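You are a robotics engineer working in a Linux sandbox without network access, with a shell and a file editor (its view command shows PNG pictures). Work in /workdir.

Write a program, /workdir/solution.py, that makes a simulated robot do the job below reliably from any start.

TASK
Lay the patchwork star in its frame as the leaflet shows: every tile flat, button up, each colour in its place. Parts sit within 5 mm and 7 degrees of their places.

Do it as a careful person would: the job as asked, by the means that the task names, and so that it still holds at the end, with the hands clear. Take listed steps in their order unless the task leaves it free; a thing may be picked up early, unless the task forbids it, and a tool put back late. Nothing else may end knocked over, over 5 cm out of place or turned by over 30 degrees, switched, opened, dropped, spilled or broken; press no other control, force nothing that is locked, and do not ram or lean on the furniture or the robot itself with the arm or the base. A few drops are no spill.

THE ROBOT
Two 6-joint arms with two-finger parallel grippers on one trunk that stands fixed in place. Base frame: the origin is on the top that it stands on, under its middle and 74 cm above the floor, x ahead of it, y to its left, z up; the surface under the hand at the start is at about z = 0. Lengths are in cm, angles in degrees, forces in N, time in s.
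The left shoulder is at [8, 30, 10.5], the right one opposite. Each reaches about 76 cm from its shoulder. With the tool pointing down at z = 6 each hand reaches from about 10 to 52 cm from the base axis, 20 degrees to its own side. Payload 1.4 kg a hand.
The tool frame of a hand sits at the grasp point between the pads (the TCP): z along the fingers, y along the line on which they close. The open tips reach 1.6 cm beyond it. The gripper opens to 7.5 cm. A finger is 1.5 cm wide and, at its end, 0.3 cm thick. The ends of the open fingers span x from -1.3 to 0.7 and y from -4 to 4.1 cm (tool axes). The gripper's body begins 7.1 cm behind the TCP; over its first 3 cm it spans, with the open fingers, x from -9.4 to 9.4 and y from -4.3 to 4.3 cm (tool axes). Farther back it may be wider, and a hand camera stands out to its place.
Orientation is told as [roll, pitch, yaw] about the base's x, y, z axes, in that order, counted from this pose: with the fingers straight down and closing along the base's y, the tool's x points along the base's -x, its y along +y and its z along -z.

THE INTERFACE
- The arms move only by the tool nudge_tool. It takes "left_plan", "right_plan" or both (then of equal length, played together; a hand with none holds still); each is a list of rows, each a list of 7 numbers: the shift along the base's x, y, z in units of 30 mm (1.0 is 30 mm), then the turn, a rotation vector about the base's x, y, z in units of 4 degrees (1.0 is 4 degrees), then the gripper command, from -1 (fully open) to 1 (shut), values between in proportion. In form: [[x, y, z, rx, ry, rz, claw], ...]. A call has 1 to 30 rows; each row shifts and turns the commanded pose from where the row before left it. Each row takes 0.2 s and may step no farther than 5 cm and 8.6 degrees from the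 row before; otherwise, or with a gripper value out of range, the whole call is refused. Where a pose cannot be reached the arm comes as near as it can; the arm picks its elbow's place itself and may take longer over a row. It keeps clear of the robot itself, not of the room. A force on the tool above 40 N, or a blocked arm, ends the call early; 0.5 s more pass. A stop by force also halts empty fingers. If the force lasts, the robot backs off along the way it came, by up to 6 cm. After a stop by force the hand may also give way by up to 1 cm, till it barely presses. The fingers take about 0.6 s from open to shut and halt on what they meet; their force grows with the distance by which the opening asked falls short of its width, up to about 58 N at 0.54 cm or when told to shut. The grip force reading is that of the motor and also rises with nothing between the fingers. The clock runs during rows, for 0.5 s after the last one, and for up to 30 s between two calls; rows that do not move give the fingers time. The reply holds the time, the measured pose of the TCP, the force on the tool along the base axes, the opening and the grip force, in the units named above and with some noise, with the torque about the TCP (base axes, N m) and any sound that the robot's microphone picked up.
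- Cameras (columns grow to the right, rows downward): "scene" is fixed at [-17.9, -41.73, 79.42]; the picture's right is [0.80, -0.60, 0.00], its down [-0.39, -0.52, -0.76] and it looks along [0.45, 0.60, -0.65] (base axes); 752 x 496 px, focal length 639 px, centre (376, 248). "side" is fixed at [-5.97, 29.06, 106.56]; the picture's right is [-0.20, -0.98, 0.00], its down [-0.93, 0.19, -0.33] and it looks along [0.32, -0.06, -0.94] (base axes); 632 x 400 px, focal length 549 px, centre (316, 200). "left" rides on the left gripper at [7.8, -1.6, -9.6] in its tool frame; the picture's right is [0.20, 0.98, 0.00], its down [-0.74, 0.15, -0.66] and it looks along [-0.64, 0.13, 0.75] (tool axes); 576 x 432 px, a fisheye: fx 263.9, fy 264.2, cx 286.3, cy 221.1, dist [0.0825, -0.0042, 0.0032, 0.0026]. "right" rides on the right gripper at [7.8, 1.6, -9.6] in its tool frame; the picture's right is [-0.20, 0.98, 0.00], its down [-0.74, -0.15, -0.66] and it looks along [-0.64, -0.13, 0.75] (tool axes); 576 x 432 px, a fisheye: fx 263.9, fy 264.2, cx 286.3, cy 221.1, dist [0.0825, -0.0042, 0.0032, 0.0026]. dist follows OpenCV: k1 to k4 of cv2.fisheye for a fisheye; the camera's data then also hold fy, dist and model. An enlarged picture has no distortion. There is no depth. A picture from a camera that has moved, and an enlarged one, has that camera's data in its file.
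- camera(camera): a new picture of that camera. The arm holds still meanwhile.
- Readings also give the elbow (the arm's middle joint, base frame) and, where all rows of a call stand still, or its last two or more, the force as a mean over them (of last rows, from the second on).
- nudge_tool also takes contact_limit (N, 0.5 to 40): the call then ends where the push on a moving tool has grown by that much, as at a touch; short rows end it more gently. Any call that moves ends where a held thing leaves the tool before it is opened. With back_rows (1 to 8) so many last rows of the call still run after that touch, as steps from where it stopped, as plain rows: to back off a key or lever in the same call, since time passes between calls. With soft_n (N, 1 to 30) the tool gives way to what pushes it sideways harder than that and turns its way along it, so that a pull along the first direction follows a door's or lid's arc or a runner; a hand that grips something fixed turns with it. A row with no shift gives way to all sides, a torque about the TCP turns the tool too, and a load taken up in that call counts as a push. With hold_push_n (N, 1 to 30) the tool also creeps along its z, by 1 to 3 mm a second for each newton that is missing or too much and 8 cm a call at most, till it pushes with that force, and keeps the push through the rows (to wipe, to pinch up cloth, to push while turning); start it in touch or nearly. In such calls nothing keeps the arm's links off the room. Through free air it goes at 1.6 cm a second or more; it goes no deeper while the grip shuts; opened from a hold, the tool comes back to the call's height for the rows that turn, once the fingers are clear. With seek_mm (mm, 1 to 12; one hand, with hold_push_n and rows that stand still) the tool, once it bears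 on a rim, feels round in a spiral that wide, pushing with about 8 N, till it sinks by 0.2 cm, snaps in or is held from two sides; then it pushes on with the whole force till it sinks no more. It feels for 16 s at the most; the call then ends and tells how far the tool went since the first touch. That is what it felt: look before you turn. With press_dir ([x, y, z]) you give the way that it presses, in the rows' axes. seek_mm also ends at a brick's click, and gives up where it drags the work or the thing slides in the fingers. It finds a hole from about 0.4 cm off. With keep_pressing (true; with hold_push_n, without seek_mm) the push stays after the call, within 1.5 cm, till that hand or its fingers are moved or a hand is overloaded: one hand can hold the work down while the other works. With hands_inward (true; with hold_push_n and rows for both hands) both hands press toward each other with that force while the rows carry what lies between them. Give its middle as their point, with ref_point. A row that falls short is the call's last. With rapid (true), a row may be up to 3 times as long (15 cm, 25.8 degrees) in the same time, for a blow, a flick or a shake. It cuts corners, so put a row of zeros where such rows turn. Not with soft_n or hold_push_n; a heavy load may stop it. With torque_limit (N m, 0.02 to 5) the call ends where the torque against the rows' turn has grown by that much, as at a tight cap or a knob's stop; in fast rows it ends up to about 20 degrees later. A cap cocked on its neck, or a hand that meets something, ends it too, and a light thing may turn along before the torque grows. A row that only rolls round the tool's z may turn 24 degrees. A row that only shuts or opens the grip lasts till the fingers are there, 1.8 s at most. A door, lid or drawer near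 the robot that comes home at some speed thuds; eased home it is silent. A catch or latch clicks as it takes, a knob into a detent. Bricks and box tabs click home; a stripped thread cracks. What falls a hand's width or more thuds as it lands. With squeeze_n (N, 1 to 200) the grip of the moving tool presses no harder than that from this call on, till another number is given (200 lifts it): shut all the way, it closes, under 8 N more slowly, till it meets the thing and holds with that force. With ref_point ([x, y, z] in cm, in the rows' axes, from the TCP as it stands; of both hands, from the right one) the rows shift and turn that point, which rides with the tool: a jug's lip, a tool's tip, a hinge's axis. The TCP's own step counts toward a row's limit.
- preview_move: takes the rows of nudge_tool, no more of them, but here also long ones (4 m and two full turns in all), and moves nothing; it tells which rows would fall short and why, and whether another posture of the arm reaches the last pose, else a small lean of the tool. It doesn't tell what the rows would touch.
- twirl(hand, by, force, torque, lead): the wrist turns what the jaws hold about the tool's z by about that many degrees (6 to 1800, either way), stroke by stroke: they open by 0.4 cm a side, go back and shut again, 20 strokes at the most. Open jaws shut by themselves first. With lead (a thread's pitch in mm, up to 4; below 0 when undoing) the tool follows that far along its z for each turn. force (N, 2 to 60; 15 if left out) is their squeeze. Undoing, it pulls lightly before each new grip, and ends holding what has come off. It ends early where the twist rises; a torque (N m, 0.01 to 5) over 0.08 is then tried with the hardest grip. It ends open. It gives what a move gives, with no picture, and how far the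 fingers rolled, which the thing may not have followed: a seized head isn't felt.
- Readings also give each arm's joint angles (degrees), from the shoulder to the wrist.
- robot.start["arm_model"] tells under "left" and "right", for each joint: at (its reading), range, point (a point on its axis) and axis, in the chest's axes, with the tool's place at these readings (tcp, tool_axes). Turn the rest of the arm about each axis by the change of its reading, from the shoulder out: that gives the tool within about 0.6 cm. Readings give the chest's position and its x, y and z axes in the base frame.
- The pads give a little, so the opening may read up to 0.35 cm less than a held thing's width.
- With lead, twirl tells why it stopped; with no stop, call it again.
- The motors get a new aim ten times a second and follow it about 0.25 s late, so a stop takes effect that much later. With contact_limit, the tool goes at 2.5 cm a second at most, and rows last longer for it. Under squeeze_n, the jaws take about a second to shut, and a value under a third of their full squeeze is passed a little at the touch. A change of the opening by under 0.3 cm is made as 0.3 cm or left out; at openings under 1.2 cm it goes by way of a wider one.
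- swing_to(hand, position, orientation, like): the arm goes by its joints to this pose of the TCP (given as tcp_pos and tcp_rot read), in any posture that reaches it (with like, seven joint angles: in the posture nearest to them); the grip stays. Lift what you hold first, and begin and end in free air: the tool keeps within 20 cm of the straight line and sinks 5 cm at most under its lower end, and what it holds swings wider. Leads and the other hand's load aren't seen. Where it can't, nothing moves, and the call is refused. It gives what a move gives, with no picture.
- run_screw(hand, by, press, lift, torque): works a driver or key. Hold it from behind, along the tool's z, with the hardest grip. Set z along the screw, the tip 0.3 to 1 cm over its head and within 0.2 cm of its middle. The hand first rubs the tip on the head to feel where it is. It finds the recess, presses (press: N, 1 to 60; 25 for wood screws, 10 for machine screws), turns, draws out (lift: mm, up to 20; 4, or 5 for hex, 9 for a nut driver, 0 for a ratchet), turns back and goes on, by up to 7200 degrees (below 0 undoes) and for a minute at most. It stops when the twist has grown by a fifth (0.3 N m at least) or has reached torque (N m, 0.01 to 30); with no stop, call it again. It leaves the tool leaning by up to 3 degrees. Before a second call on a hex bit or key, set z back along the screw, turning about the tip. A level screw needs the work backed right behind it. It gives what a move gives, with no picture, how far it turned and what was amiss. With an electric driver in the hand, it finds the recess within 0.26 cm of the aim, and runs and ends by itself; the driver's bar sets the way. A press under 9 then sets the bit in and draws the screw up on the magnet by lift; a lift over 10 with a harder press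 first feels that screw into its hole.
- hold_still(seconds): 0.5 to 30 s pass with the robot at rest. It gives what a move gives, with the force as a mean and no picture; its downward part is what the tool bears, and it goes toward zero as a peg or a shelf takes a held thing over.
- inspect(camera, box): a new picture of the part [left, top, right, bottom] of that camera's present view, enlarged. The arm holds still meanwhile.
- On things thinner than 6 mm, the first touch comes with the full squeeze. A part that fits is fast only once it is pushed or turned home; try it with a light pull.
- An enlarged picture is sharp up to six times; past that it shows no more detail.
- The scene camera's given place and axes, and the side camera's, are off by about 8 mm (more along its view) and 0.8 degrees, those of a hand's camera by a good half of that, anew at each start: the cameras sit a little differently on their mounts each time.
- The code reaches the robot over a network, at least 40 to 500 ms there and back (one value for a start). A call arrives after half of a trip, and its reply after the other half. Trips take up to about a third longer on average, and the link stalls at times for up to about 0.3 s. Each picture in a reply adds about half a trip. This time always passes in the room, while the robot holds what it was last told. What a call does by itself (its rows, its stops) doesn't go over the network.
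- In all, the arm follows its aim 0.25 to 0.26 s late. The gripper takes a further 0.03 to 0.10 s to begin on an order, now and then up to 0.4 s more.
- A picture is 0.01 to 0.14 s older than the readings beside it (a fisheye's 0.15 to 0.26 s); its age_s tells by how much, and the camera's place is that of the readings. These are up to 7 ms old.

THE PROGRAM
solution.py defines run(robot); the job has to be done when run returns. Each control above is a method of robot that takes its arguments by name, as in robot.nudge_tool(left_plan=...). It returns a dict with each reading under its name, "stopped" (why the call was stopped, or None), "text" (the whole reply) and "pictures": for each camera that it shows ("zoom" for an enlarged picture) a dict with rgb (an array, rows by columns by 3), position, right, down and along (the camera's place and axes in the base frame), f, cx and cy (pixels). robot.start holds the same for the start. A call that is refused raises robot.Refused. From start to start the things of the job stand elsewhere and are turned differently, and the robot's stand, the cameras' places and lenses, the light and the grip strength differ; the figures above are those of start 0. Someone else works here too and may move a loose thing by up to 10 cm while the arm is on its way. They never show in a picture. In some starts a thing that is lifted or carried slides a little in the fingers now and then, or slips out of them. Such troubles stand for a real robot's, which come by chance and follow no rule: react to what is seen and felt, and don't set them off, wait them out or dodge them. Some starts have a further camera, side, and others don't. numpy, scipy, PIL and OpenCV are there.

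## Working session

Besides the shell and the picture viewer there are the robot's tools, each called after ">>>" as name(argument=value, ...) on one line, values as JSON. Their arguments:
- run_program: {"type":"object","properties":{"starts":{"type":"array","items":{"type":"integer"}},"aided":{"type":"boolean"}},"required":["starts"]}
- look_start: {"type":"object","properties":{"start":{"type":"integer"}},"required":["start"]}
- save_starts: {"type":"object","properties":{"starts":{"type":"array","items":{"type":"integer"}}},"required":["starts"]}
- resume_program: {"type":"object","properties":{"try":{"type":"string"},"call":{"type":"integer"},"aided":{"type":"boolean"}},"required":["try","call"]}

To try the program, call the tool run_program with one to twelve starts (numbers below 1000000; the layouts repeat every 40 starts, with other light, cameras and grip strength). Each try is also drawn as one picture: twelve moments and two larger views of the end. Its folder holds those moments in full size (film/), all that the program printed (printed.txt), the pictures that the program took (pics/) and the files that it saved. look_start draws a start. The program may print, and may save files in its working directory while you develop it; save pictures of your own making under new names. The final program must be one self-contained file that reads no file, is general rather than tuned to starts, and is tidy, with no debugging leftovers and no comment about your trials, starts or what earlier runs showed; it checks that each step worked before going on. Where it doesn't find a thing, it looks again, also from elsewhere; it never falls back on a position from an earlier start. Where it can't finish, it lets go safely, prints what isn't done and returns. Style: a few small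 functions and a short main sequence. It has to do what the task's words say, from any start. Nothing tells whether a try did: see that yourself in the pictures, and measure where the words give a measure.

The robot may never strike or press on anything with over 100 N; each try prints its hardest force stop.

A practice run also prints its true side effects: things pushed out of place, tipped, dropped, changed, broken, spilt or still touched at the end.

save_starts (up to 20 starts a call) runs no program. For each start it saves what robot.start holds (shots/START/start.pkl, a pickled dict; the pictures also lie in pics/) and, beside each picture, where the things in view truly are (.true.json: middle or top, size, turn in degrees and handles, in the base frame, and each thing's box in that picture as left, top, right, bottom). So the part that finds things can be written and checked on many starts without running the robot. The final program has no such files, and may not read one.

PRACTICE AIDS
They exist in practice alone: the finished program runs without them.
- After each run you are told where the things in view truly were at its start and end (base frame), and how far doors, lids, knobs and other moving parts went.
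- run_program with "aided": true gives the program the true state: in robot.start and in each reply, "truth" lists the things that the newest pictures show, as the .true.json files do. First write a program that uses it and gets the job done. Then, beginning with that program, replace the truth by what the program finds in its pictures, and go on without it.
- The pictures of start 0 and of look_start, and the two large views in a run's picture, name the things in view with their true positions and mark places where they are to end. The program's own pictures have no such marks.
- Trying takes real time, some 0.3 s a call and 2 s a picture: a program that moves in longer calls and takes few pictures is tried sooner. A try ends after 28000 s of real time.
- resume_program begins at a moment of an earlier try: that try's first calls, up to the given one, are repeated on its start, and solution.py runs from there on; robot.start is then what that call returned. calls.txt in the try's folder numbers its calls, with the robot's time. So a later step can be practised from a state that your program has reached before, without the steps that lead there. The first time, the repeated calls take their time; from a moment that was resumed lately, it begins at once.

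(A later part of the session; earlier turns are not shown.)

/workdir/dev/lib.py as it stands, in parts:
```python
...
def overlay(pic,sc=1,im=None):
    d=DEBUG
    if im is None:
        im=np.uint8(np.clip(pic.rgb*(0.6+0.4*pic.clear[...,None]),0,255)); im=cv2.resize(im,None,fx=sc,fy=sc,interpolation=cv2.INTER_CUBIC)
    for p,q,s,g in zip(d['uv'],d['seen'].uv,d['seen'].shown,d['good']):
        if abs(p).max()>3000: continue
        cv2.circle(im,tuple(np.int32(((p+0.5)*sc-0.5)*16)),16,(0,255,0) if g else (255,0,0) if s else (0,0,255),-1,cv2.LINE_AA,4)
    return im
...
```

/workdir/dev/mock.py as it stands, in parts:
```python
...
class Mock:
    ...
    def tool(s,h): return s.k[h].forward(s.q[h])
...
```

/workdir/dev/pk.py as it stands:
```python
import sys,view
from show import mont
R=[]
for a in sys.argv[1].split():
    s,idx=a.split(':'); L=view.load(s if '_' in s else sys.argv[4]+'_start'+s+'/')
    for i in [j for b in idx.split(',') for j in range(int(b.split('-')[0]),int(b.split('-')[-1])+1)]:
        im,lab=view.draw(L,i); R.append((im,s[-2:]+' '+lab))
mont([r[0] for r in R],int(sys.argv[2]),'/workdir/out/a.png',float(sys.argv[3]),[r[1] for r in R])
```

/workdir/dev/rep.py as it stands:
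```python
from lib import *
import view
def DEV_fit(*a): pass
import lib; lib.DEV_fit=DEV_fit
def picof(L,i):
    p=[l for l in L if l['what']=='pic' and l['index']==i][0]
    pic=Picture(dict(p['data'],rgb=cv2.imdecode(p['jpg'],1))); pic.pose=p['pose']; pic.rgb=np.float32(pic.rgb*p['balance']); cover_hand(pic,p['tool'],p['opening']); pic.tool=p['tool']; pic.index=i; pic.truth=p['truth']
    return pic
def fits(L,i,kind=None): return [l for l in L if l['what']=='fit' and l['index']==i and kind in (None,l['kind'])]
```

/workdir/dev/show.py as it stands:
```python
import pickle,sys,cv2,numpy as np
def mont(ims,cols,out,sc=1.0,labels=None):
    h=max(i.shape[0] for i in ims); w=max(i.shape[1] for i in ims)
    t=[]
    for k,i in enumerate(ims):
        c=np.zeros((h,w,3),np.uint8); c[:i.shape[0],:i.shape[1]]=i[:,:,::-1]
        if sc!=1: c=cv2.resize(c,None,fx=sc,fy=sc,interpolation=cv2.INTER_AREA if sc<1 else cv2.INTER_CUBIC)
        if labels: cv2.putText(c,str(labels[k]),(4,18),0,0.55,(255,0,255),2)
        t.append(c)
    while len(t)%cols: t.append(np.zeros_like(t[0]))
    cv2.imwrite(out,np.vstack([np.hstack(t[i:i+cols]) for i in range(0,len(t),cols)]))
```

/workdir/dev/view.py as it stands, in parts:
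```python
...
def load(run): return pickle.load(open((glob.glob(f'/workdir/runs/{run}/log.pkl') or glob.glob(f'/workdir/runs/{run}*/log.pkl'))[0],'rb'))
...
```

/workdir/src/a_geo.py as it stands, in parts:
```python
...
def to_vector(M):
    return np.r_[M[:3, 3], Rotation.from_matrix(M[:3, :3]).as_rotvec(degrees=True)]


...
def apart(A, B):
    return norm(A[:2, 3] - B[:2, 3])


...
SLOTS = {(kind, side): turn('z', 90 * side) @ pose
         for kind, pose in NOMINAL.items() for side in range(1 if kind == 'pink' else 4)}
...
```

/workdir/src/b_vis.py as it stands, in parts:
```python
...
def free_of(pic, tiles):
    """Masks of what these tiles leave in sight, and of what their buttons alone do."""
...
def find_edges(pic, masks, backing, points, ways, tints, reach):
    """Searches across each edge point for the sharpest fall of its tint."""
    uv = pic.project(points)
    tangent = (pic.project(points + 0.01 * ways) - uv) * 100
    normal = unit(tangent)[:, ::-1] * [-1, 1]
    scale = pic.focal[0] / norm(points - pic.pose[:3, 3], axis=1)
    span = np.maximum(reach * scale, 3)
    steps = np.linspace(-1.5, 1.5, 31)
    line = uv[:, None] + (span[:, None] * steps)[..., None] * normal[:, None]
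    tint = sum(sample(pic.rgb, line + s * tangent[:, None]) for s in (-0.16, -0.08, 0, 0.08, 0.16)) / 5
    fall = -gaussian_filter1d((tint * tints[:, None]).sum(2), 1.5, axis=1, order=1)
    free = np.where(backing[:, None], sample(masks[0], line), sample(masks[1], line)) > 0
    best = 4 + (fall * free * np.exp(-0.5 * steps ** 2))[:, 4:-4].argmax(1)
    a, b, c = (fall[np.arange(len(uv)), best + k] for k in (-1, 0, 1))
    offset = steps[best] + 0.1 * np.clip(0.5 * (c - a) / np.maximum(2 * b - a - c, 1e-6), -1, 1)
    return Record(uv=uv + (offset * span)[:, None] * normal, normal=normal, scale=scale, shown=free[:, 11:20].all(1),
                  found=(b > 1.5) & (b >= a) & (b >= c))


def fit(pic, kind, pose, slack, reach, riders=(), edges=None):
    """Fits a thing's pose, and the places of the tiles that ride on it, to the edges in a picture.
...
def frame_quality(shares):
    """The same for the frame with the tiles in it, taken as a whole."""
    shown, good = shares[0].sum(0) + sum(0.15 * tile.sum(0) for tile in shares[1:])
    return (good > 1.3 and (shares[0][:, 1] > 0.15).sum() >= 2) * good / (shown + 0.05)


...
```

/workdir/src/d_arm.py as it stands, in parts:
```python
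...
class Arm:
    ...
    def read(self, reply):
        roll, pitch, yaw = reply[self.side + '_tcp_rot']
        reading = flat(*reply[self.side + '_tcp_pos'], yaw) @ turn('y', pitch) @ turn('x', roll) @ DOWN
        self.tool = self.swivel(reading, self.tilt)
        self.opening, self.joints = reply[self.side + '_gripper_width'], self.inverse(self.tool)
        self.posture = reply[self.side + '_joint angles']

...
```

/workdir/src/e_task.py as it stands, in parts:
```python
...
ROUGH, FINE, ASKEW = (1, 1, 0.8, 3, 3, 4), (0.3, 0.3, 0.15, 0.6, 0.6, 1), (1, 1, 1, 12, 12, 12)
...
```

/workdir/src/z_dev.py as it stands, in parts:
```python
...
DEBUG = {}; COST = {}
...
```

View /workdir/out/a.png

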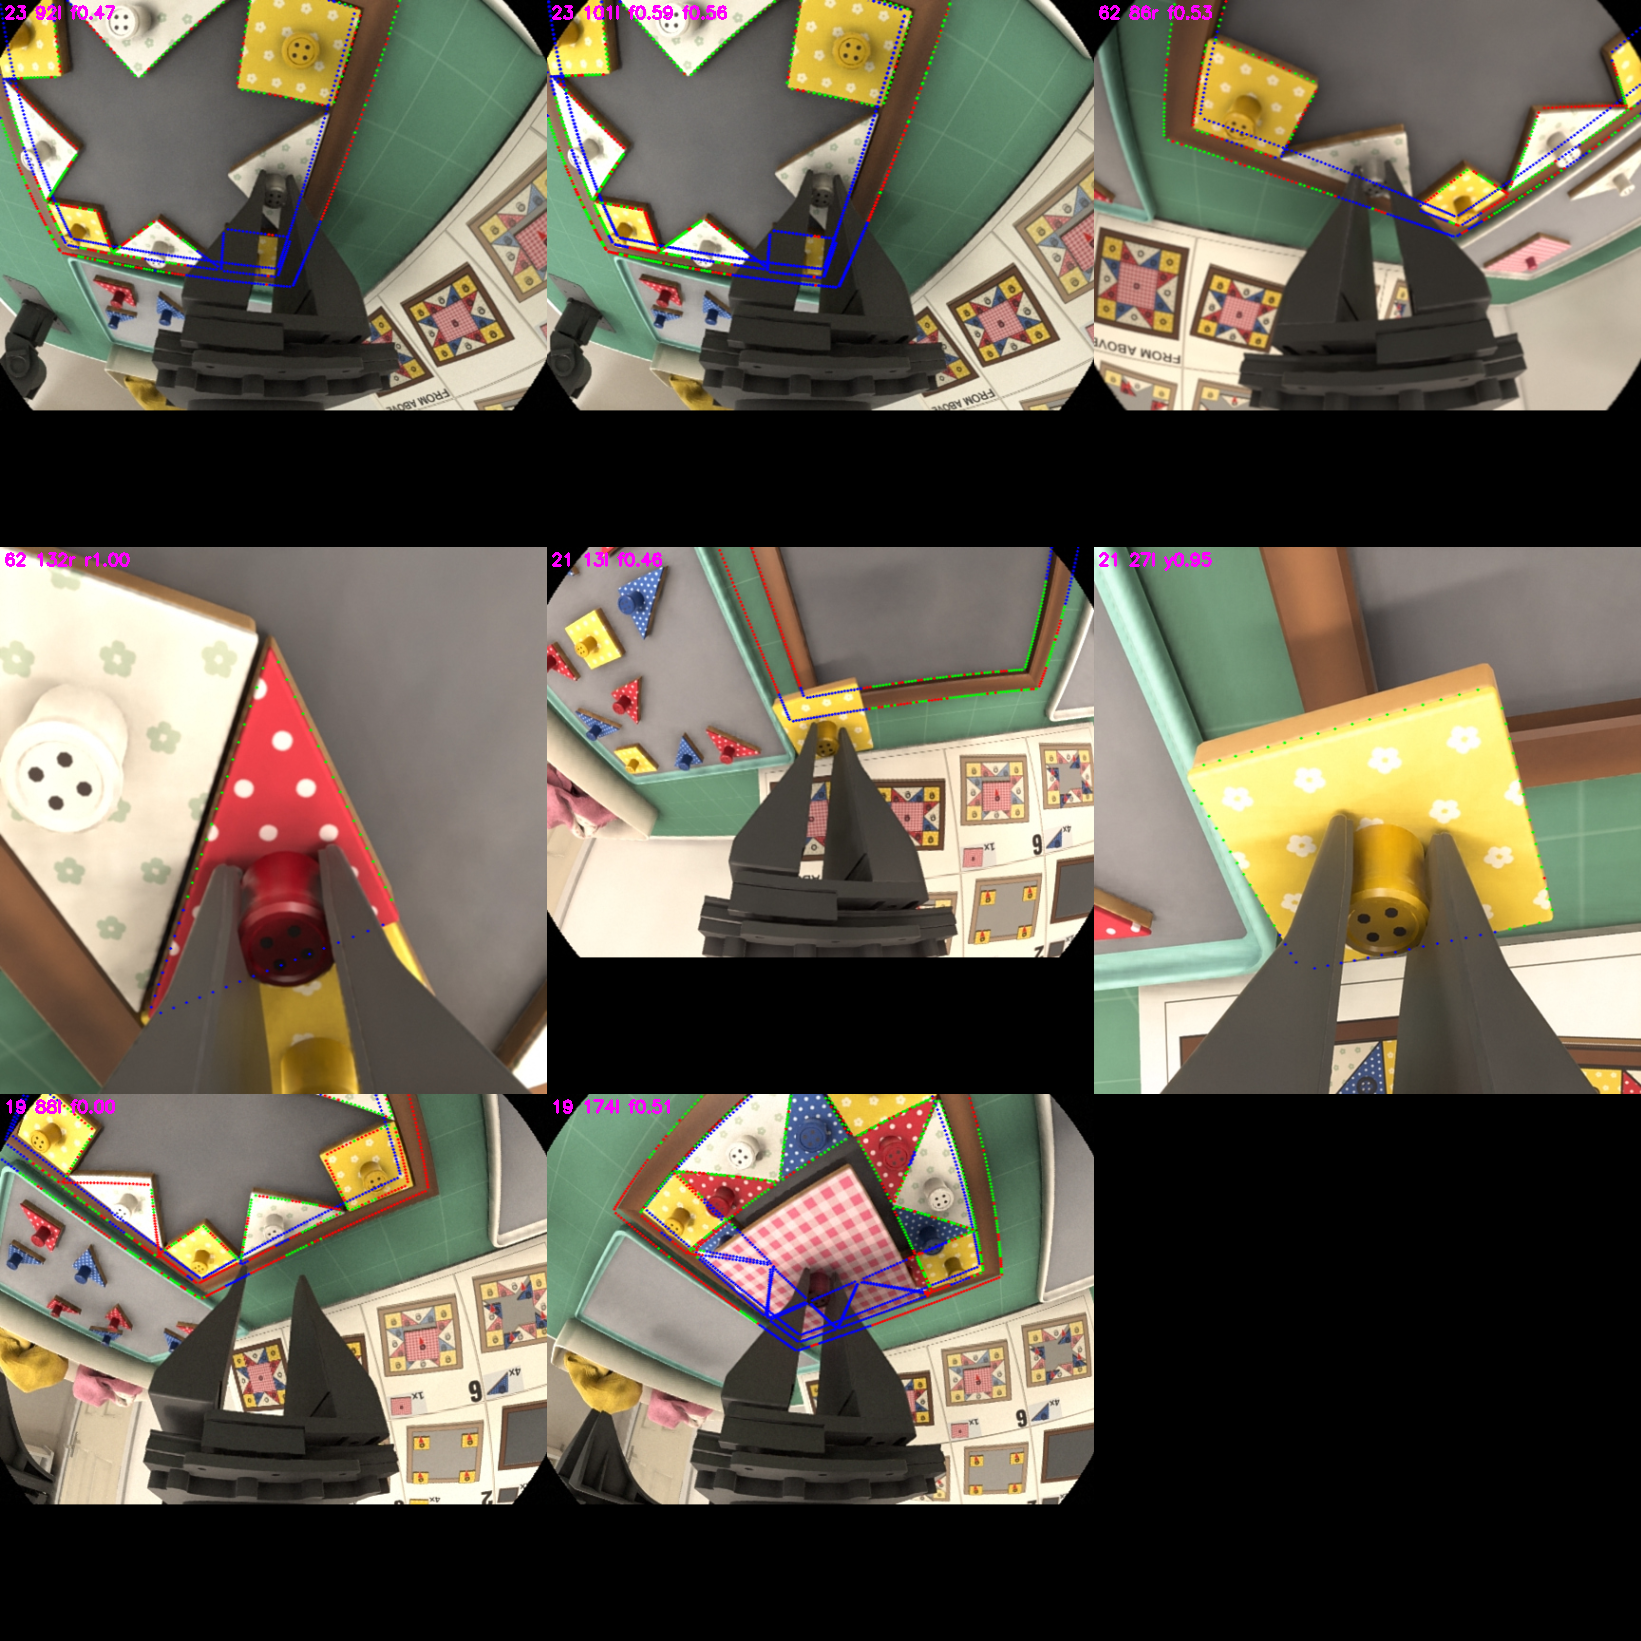

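```bash
cd /workdir/dev; cat view.py; cat > fr3.py <<'E'
from rep import *
R=[];lab=[]
for s,i in [(23,92),(23,90),(62,86),(19,174)]:
    L=view.load(f'016_start{s}/'); pic=picof(L,i); F=fits(L,i,'frame')[0]
    held=[l for l in L if l['what']=='fit' and l['index']<=i and l['kind']!='frame'][-1]
    n=len(F['riders']); kinds=(['yellow']*4+['white']*4+['red']*4+['blue']*4)[:n]
    hp=[l for l in L if l['what']=='pic' and l['index']==held['index']][0]
    pic.clear=free_of(pic,[(held['kind'],pic.tool@inv(hp['tool'])@held['pose'])])[0]
    r=fit(pic,'frame',F['pose'],ROUGH,0.3,list(zip(kinds,F['riders'])))
    d=DEBUG; print(s,i,frame_quality(r.shares),'bias',d['bias'],to_vector(inv(F['guess'])@r.pose))
    for m,sh,fo,sc in list(zip(*[np.split(a,d['cuts']) for a in (d['miss'],d['seen'].shown,d['seen'].found,d['seen'].scale)]))[:len(r.shares[0])]:
        if sh.sum()>3: print('   n',sh.sum(),'found %.2f'%fo[sh].mean(),'miss',np.percentile(m[sh],[10,50,90]),'scale %.0f'%np.median(sc[sh]))
    im=overlay(pic,2.6); R.append(im[:800]); lab.append(f'{s} {i}')
mont(R[:1]+R[2:3],1,'/workdir/out/a.png',1,lab)
E
timeout 250 python fr3.py
```

```text
import sys,glob,pickle,cv2,numpy as np
from show import mont
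def load(run): return pickle.load(open((glob.glob(f'/workdir/runs/{run}/log.pkl') or glob.glob(f'/workdir/runs/{run}*/log.pkl'))[0],'rb'))
def draw(L,i,best=True):
    p=[l for l in L if l['what']=='pic' and l['index']==i][0]; im=cv2.imdecode(p['jpg'],1); lab=f"{i}{p['side'][0]}"
    F=[l for l in L if l['what']=='fit' and l['index']==i]
    keep=[f for f in F if f['score']>0.55]+[f for k,f in enumerate(F) if f['score']<=0.55 and f['kind'] not in [g['kind'] for g in F[:k]] and len(F)<16]
    for f in keep:
        for q,s,g in zip(f['uv'],f['shown'],f['good']):
            if abs(q).max()<3000: cv2.circle(im,tuple(np.int32(q*16)),14,(0,255,0) if g else (255,0,0) if s else (0,0,255),-1,cv2.LINE_AA,4)
        lab+=' %s%.2f'%(f['kind'][0],f['score'])
    return im,lab[:56]
if __name__=='__main__':
    L=load(sys.argv[1]); idx=[j for a in sys.argv[2].split(',') for j in (range(int(a.split('-')[0]),int(a.split('-')[-1])+1))]
    R=[draw(L,i) for i in idx]; cols=int(sys.argv[3]) if len(sys.argv)>3 else 3
    mont([r[0] for r in R],cols,'/workdir/out/a.png',float(sys.argv[4]) if len(sys.argv)>4 else 1,[r[1] for r in R])
23 92 0.5022341791397777 bias -0.9286592140265983 [ 0.25  0.2   0.14 -0.31 -0.15  0.6 ]
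   n 51 found 0.20 miss [-0.    0.81  1.58] scale 20
   n 50 found 0.50 miss [-0.18 -0.05  0.11] scale 11
   n 49 found 0.39 miss [-1.23 -0.16  1.31] scale 11
23 90 0.8028962386691624 bias -0.2633089529915854 [ 0.14 -0.08 -0.04 -0.15 -0.16  0.23]
   n 53 found 0.89 miss [-0.26 -0.04  0.37] scale 16
   n 22 found 0.82 miss [-0.19 -0.11  0.  ] scale 17
   n 47 found 0.79 miss [-0.16  0.08  0.29] scale 13
   n 56 found 0.71 miss [-2.   -0.17  0.06] scale 12
   n 26 found 0.77 miss [-0.54 -0.17  0.08] scale 16
62 86 0.5741868409327195 bias -0.41427480680896106 [ 0.01 -0.06  0.05  0.63 -0.45  0.39]
   n 45 found 0.64 miss [-0.16  0.1   0.38] scale 18
   n 48 found 0.44 miss [-0.27  0.18  0.95] scale 14
   n 27 found 0.67 miss [-0.28 -0.    0.09] scale 21
   n 5 found 0.80 miss [-0.66 -0.28 -0.15] scale 24
19 174 0.44424197963927714 bias -0.7259354386280612 [ 0.3   0.2   0.63 -3.26 -2.5   0.08]
   n 53 found 0.00 miss [-3.07  0.6   3.05] scale 11
   n 57 found 0.40 miss [-0.78  0.83  1.65] scale 14
   n 41 found 0.54 miss [-0.39  0.64  1.36] scale 15
   n 61 found 0.34 miss [-4.15 -2.55 -0.08] scale 13
```

View /workdir/out/a.png

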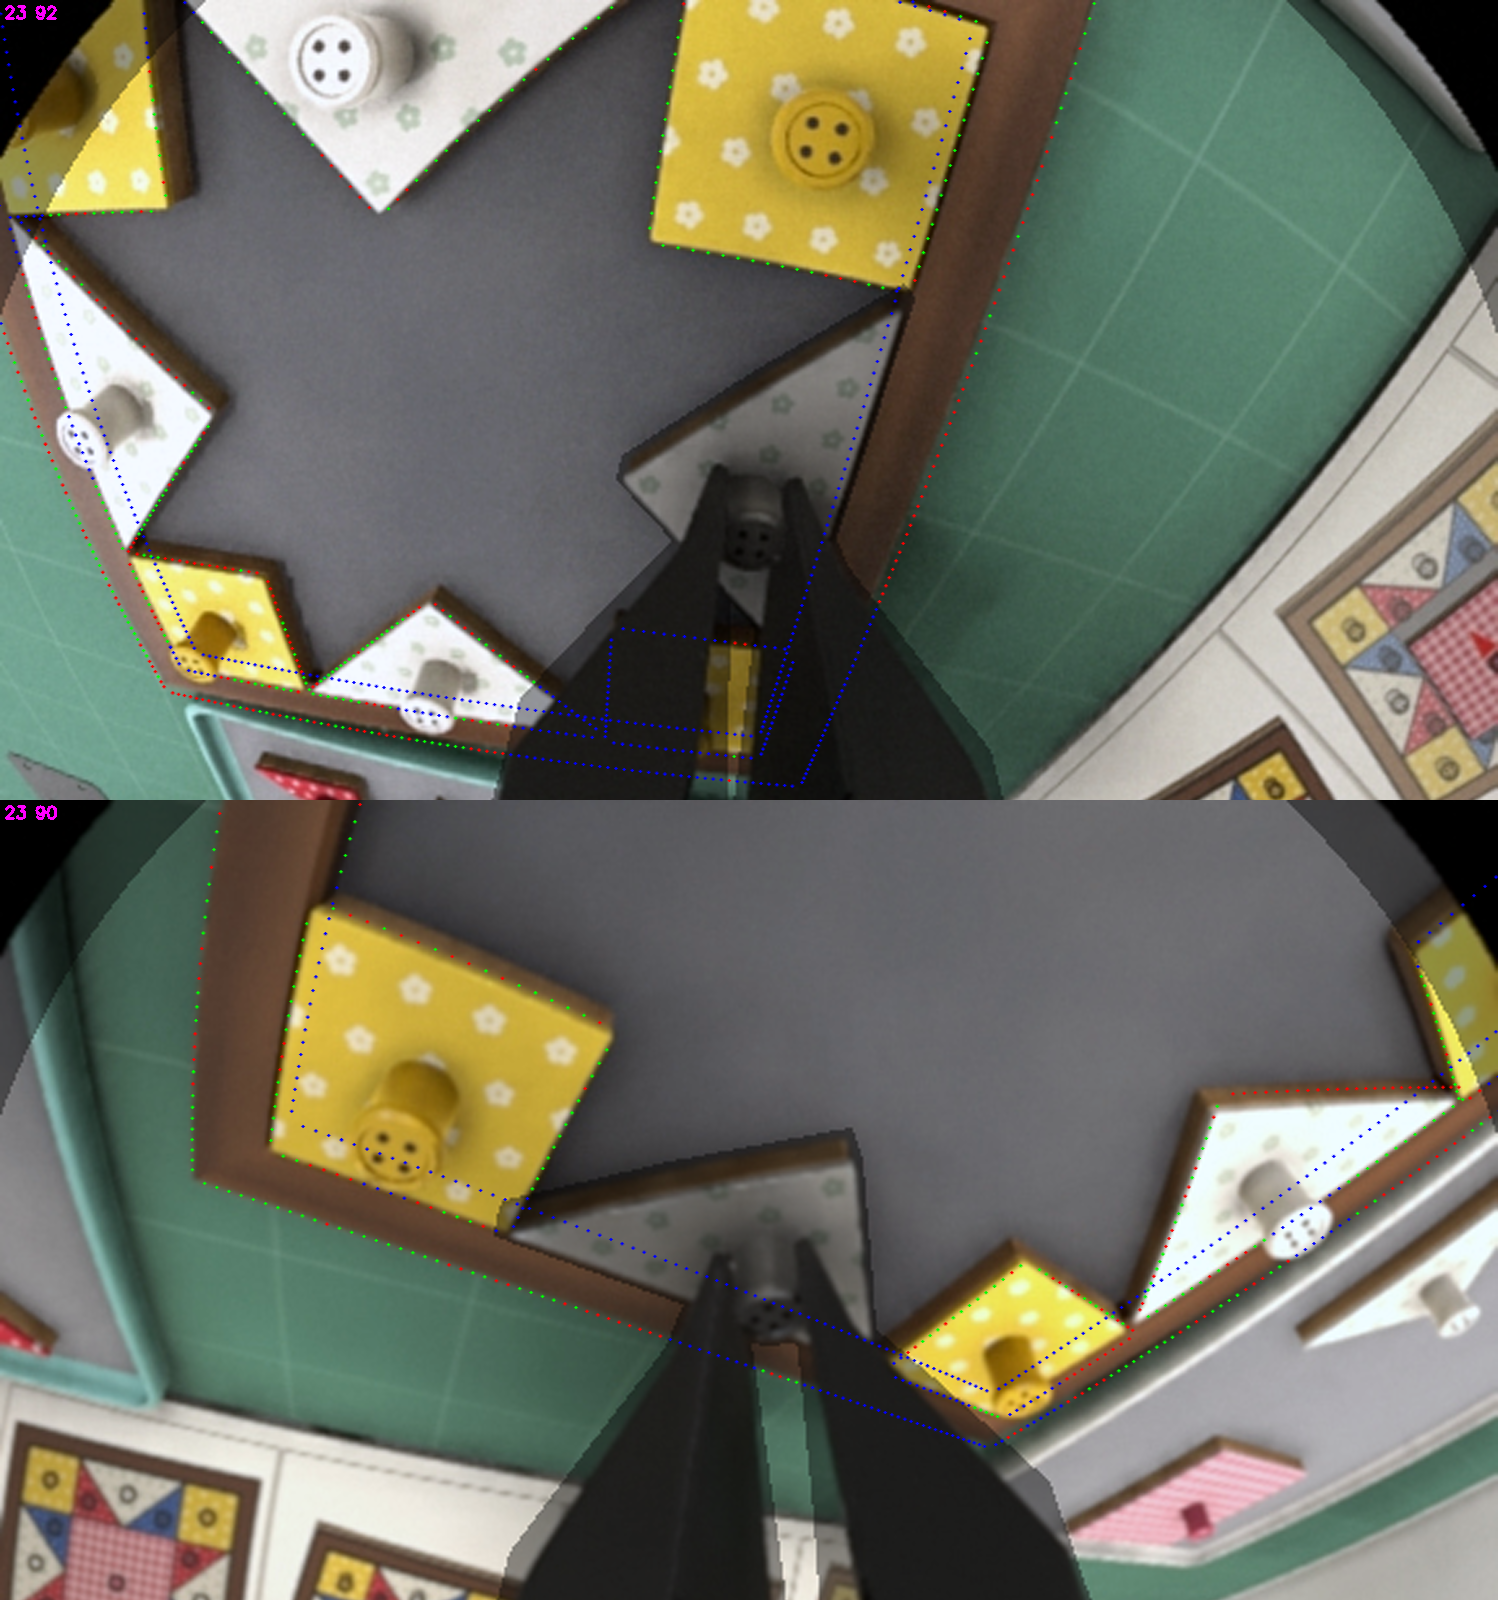

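```bash
cd /workdir; python - <<'E'
def sub(f,a,b,n=1):
    s=open(f).read(); assert s.count(a)>=1,(f,a); assert n!=1 or s.count(a)==1,(f,a); open(f,'w').write(s.replace(a,b))
V='src/b_vis.py'
sub(V,"    best = 4 + (fall * free * np.exp(-0.5 * steps ** 2))[:, 4:-4].argmax(1)\n","    peak = (fall >= np.roll(fall, 1, 1)) & (fall >= np.roll(fall, -1, 1))\n    best = 4 + (fall * peak * free * np.exp(-0.5 * steps ** 2))[:, 4:-4].argmax(1)\n")
E
cd dev; cat > fr4.py <<'E'
from rep import *
import sys
def kind_of(M): return min(SLOTS,key=lambda s:apart(SLOTS[s],M))[0]
out=[]
for run in sys.argv[2:]:
    L=view.load(run+'/'); seen=set(); held=None; P={l['index']:l for l in L if l['what']=='pic'}; n=0
    for l in L:
        if l['what']!='fit': continue
        if l['kind']!='frame':
            if l['score']>.5 and P[l['index']]['data'].get('model')!='fisheye': held=(l['kind'],inv(P[l['index']]['tool'])@l['pose'])
            continue
        i=l['index']
        if i in seen: continue
        seen.add(i); n+=1
        if l['score']>0.72 and n%4: continue
        pic=picof(L,i)
        if P[i]['opening']<2 and held: pic.clear=free_of(pic,[(held[0],pic.tool@held[1])])[0]
        riders=[(kind_of(M),M) for M in l['riders']]
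        r=fit(pic,'frame',l['guess'],ROUGH,1.2,riders); r=fit(pic,'frame',r.pose,ROUGH,.3,riders)
        out.append((run,i,l['score'],frame_quality(r.shares),DEBUG['bias'],to_vector(inv(l['pose'])@r.pose),to_vector(inv(l['guess'])@r.pose),P[i]['opening']))
pickle.dump(out,open(sys.argv[1],'wb'))
E
(timeout 560 python fr4.py /tmp/f1.pkl 016_start{23,62,21} &  timeout 560 python fr4.py /tmp/f2.pkl 016_start{19,26,80,74,39}; wait); python - <<'E'
import pickle,numpy as np
np.set_printoptions(suppress=True,precision=2,linewidth=200)
D=pickle.load(open('/tmp/f1.pkl','rb'))+pickle.load(open('/tmp/f2.pkl','rb'))
A=np.array([d[2:5] for d in D]); print(len(A),np.percentile(A,[0,5,25,50,75],axis=0).T)
for d in D:
    if d[3]<0.72 : print(d[0],d[1],'%.2f %.2f %.2f'%d[2:5],d[5],d[6],d[7])
E
```

```text
230 [[ 0.    0.43  0.68  0.81  0.88]
 [ 0.    0.64  0.94  0.97  0.98]
 [-1.56 -0.93 -0.52 -0.23 -0.05]]
016_start23 3 0.51 0.65 -0.14 [-0.19 -0.01  0.21 -1.64  1.78 -0.3 ] [ 0.28 -1.12  2.12 -3.42  8.39  2.75] 7.49
016_start62 95 0.66 0.70 0.56 [ 0.04 -0.11  0.07  3.5  -1.96  0.53] [ 0.05 -0.14  0.05  4.04 -2.45  0.94] 1.21
016_start21 4 0.22 0.51 0.26 [-0.22 -0.69 -0.8  13.05  1.55  1.78] [-0.84  0.45  0.53  7.55 13.63  0.6 ] 7.49
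016_start21 13 0.46 0.62 -1.03 [-0.38 -1.47  1.37  3.69  5.74  3.09] [-1.07 -0.01  0.03  4.32  6.16 -2.03] 1.19
016_start21 14 0.28 0.51 0.32 [-0.12 -0.25  0.11  3.04  2.02  0.81] [-0.79  0.42  0.75  7.67 14.55  1.22] 7.46
016_start21 15 0.26 0.42 0.48 [-0.21 -0.86  0.37  5.95  4.38  2.54] [-0.4  -0.18  0.01  1.08 14.79 -5.07] 7.46
016_start21 16 0.36 0.66 -1.00 [ 0.09  0.15 -0.16 -0.29 -0.46 -0.33] [-2.02 -0.13  0.35  1.91  2.57 -4.49] 7.46
016_start21 17 0.00 0.41 -1.56 [ 0.21  0.97 -0.07 -0.13 -0.58 -0.02] [ 0.3   0.84  0.36 -5.57 -1.5  -3.68] 7.49
016_start21 18 0.27 0.37 -0.85 [-0.05  0.06  0.06 -0.89  0.52  0.03] [ -0.13   1.18   1.19 -20.86   3.22  -5.67] 7.46
016_start21 19 0.00 0.00 -1.20 [ 0.28  1.32  0.96  0.5   6.31 -2.99] [ 0.55  1.96  1.3  -4.24 10.38 -1.66] 7.49
016_start21 20 0.48 0.44 -1.05 [ 0.93 -0.26 -0.89  0.56 -7.36  0.88] [  0.46  -0.27  -0.52   0.27 -12.24  -4.19] 7.46
016_start21 26 0.40 0.55 -0.52 [ 0.11  0.22  0.16 -1.32  1.72 -1.45] [-0.48 -0.06  1.35  6.86 10.16 -1.67] 1.19
016_start21 28 0.28 0.44 0.20 [-0.57  1.58  1.31  3.61  4.71  3.93] [-0.19  0.27  0.7   5.97 11.01 -2.82] 7.49
016_start21 29 0.30 0.40 0.60 [-0.32  0.29  0.7  -0.01  2.88  0.02] [-0.3  -0.49  1.91  0.93 17.89 -7.68] 7.49
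016_start21 30 0.32 0.51 -0.57 [ 0.12  0.01  0.12 -0.25  1.51 -0.23] [-1.3  -0.26  1.76  5.55  7.91 -2.89] 7.49
016_start19 85 0.63 0.70 0.75 [-0.15  0.13  0.37 -4.07  0.9   0.15] [-0.3   0.02  0.45 -4.    0.64  0.  ] 1.21
```

```bash
cd /workdir/dev; head -32 ../runs/016_start21/log.txt | cut -c1-140; timeout 250 python pk.py "21:2,3,4,14,16,21 23:3 62:95 19:85" 3 0.85 016
```

```text
[5 p2 t9] frame left [34.45 22.78  0.08  0.    0.   -1.3 ] 0.88 tilt [-0.82 -0.81]
[5 p2 t9] laid
[10 p3 t23] frame right [34.11 20.14  2.62 -0.    0.01  4.77] 0.68 tilt [-4.54 -3.01]
[18 p5 t41] lookout left [31.11 36.73] [  9.09 -34.08] True
[18 p5 t41] search [2, 3, 2, 3, 1]
[21 p6 t46] lookout left [32. 30.] [ 5.   35.01] True
[21 p6 t46] search [2, 3, 2, 3, 1]
[24 p7 t54] lookout left [19.   52.52] [65.   35.01] True
[24 p7 t54] search [2, 4, 2, 3, 1]
[29 p8 t66] lookout right [ 28.52 -17.  ] [32.86 37.25] True
[29 p8 t66] search [3, 4, 4, 3, 1]
[34 p9 t77] lookout left [19.44 16.56] [-45.4    0.66] True
[34 p9 t77] search [4, 4, 4, 4, 1]
[36 p9 t83] plan left 0.44 tried 1 lean 8 [ 38.88   0.64   0.33 -83.92] [-19.37   1.92  16.84]
[39 p10 t89] hover [ 39.57   3.74   0.55  -1.45   0.8  -88.41] 0.88 off 3.17 False
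[45 p11 t98] pregrasp [ 39.37   3.75   0.55  -0.42   0.84 -89.02] 0.62 bias 0.04
[53 p12 t111] held [ -0.08   0.04  -2.98  -3.4    7.08 -59.98] 0.75
[54 p13 t111] still 0.61
[54 p13 t111] TROUBLE the frame is not to be seen
[100 p21 t189] frame right [33.71 19.46  1.76 -0.    0.    6.77] 0.91 tilt [-5.35 -3.56]
[100 p21 t189] laid
[105 p22 t202] lookout left [35.44 13.  ] [-34.66 -35.33] True
[107 p22 t209] plan left 0.43 tried 1 lean 8 [ 38.99   3.62   0.55 -89.44] [-14.58   1.97   8.96]
[110 p23 t214] hover [ 39.44   3.48   0.57  -0.8    0.   -89.29] 0.84 off 0.47 False
[114 p24 t219] pregrasp [ 39.51   3.62   0.42  -1.52   0.61 -89.18] 0.72 bias -0.01
[121 p25 t231] held [ -0.04   0.03  -2.65  -3.4    6.68 -59.73] 0.74
[122 p26 t231] still 0.56
[123 p27 t231] held [  0.01   0.05  -2.68  -3.68   6.34 -59.71] 0.70
[123 p27 t231] TROUBLE the frame is not to be seen
[141 p30 t257] frame left [34.48 22.77  0.09 -0.    0.   -1.27] 0.87 tilt [-0.54 -0.98]
[141 p30 t257] laid
[144 p31 t264] lookout left [38.84 21.2 ] [-10.94  35.95] True
```

View /workdir/out/a.png

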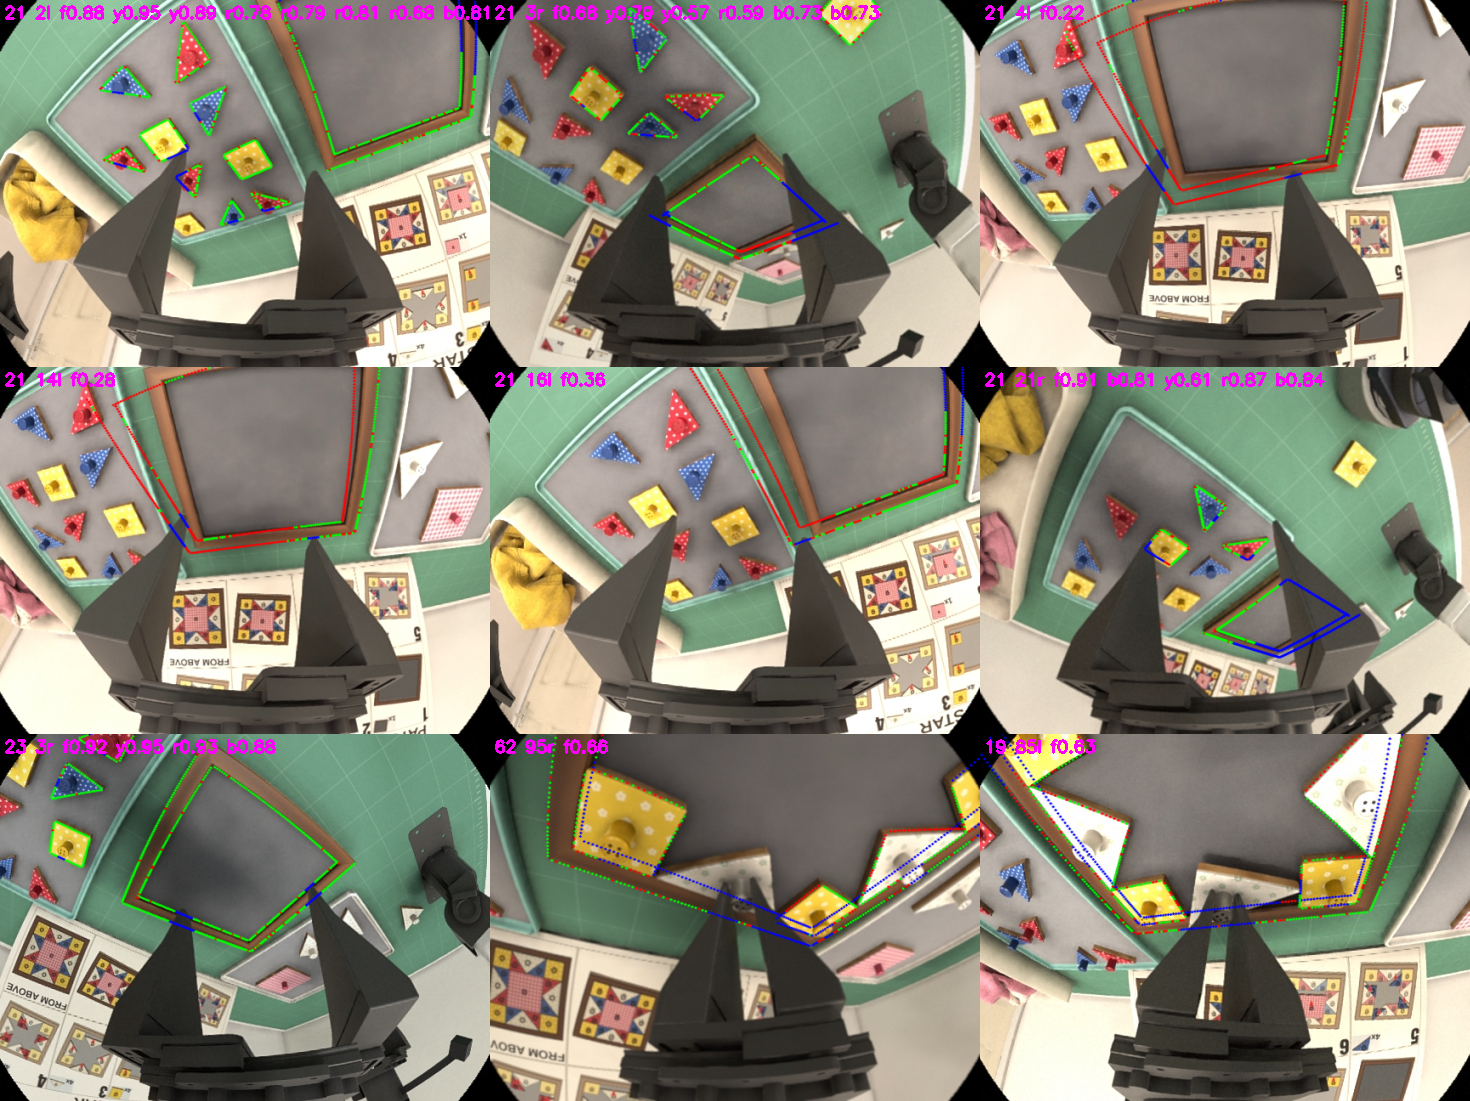

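```bash
cd /workdir/dev; cat > fr3.py <<'E'
from rep import *
import sys
def kind_of(M): return min(SLOTS,key=lambda s:apart(SLOTS[s],M))[0]
R=[];lab=[]
for a in sys.argv[2:]:
    s,i=map(int,a.split(':'))
    L=view.load(f'{sys.argv[1]}_start{s}/'); pic=picof(L,i); F=fits(L,i,'frame')[0]
    held=[l for l in L if l['what']=='fit' and l['index']<=i and l['kind']!='frame'][-1]
    hp=[l for l in L if l['what']=='pic' and l['index']==held['index']][0]
    if hp['opening']<2: pic.clear=free_of(pic,[(held['kind'],pic.tool@inv(hp['tool'])@held['pose'])])[0]
    riders=[(kind_of(M),M) for M in F['riders']]
    for sl,re in ((FINE,.6),(ROUGH,1.2),(ROUGH,.6)):
        r=fit(pic,'frame',F['guess'],sl,re,riders); r=fit(pic,'frame',r.pose,sl,0.3,riders)
        d=DEBUG; print(s,i,'%.2f'%frame_quality(r.shares),'bias %.2f'%d['bias'],to_vector(inv(F['guess'])@r.pose))
    for m,sh,fo,sc in list(zip(*[np.split(a,d['cuts']) for a in (d['miss'],d['seen'].shown,d['seen'].found,d['seen'].scale)]))[:len(r.shares[0])]:
        if sh.sum()>3: print('   n',sh.sum(),'found %.2f'%fo[sh].mean(),'miss',np.percentile(m[sh],[10,50,90]),'scale %.0f'%np.median(sc[sh]))
    im=overlay(pic,2.4); R.append(im[:600]); lab.append(f'{s} {i}')
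mont(R,1,'/workdir/out/a.png',1,lab)
E
timeout 250 python fr3.py 016 62:95 19:85; grep -E "p(8[3-8]) " ../runs/016_start19/log.txt | cut -c1-150;  grep -E "p(9[2-9]) " ../runs/016_start62/log.txt | cut -c1-150
```

```text
62 95 0.93 bias -1.07 [-0.04  0.02  0.06  0.26 -0.65  0.14]
62 95 0.70 bias 0.56 [ 0.05 -0.14  0.05  4.04 -2.45  0.94]
62 95 0.93 bias -1.07 [-0.04  0.02  0.06  0.26 -0.67  0.14]
   n 46 found 1.00 miss [-0.17  0.04  0.34] scale 19
   n 48 found 0.96 miss [-0.61 -0.18  0.33] scale 14
   n 26 found 1.00 miss [-0.24 -0.08 -0.  ] scale 21
   n 4 found 1.00 miss [-0.76 -0.71 -0.65] scale 24
19 85 0.94 bias -1.28 [-0.17 -0.07  0.08 -0.07 -0.48 -0.33]
19 85 0.70 bias 0.75 [-0.3   0.02  0.45 -4.    0.64  0.  ]
19 85 0.94 bias -1.28 [-0.17 -0.07  0.08 -0.07 -0.48 -0.33]
   n 59 found 1.00 miss [-0.12  0.03  0.12] scale 14
   n 47 found 1.00 miss [-0.17 -0.01  0.07] scale 16
   n 63 found 1.00 miss [-0.47  0.03  0.31] scale 14
   n 5 found 0.00 miss [-2.47 -2.2   0.17] scale 15
[298 p83 t461] held [ -0.07   0.02  -2.73  -6.32  14.71 -44.83] 0.72
[299 p84 t461] still 0.84
[299 p84 t461] frame left [29.88 -8.44  0.53 -0.   -0.   -0.26] 0.75 tilt [3.2  2.22]
[301 p85 t463] still 0.96
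[301 p85 t463] frame left [29.7  -8.55  0.63 -0.   -0.   -0.39] 0.63 tilt [2.95 2.33]
[309 p86 t477] held [ -0.06   0.02  -2.73  -6.28  14.44 -44.82] 0.72
[310 p87 t477] still 0.88
[310 p87 t477] frame left [30.03 -8.34  0.55  0.    0.   -0.27] 0.66 tilt [3.74 2.47]
[310 p87 t477] seat ('white', 3) [ 0.01 -0.05 -0.12  0.39  0.95 -0.07] 0.05 True
[314 p88 t483] TROUBLE the frame is not to be seen
[415 p92 t760] still 0.73
[415 p92 t760] frame right [29.86 -6.69 -0.09  0.    0.   -6.6 ] 0.75 tilt [-1.48 -2.02]
[418 p93 t766] still 0.92
[418 p93 t766] frame right [29.74 -6.64 -0.14  0.   -0.   -6.39] 0.65 tilt [-1.7  -2.06]
[427 p94 t783] held [  -0.17    0.01   -2.86  -19.      7.54 -134.  ] 0.69
[428 p95 t783] still 0.86
[428 p95 t783] frame right [29.71 -6.71 -0.1   0.   -0.   -5.99] 0.66 tilt [-1.76 -1.33]
[428 p95 t783] seat ('white', 3) [-0.12  0.09 -0.12 -0.97 -0.57 -0.22] -0.09 True
[432 p96 t791] frame right [29.73 -6.58 -0.16 -0.   -0.   -6.38] 0.75 tilt [-1.43 -2.13]
[432 p96 t791] laid y2:-0.08 y3:-0.06 y0:0.05 y1:-0.07 w0:0.05 w1:-0.07 w3:-0.02
[433 p96 t791] plan right 1.82 tried 1 lean 16 [  28.42   12.32    0.41 -177.16] [-17.01  -2.12 -13.79]
[436 p97 t797] hover [  29.09   11.73    0.63   -1.49   -0.55 -178.48] 0.73 off 0.89 False
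[442 p98 t808] pregrasp [  29.04   11.64    0.56   -0.94   -0.07 -178.22] 0.64 bias -0.05
[450 p99 t825] held [ -0.17   0.    -2.76  18.04   8.29 132.98] 0.59
```

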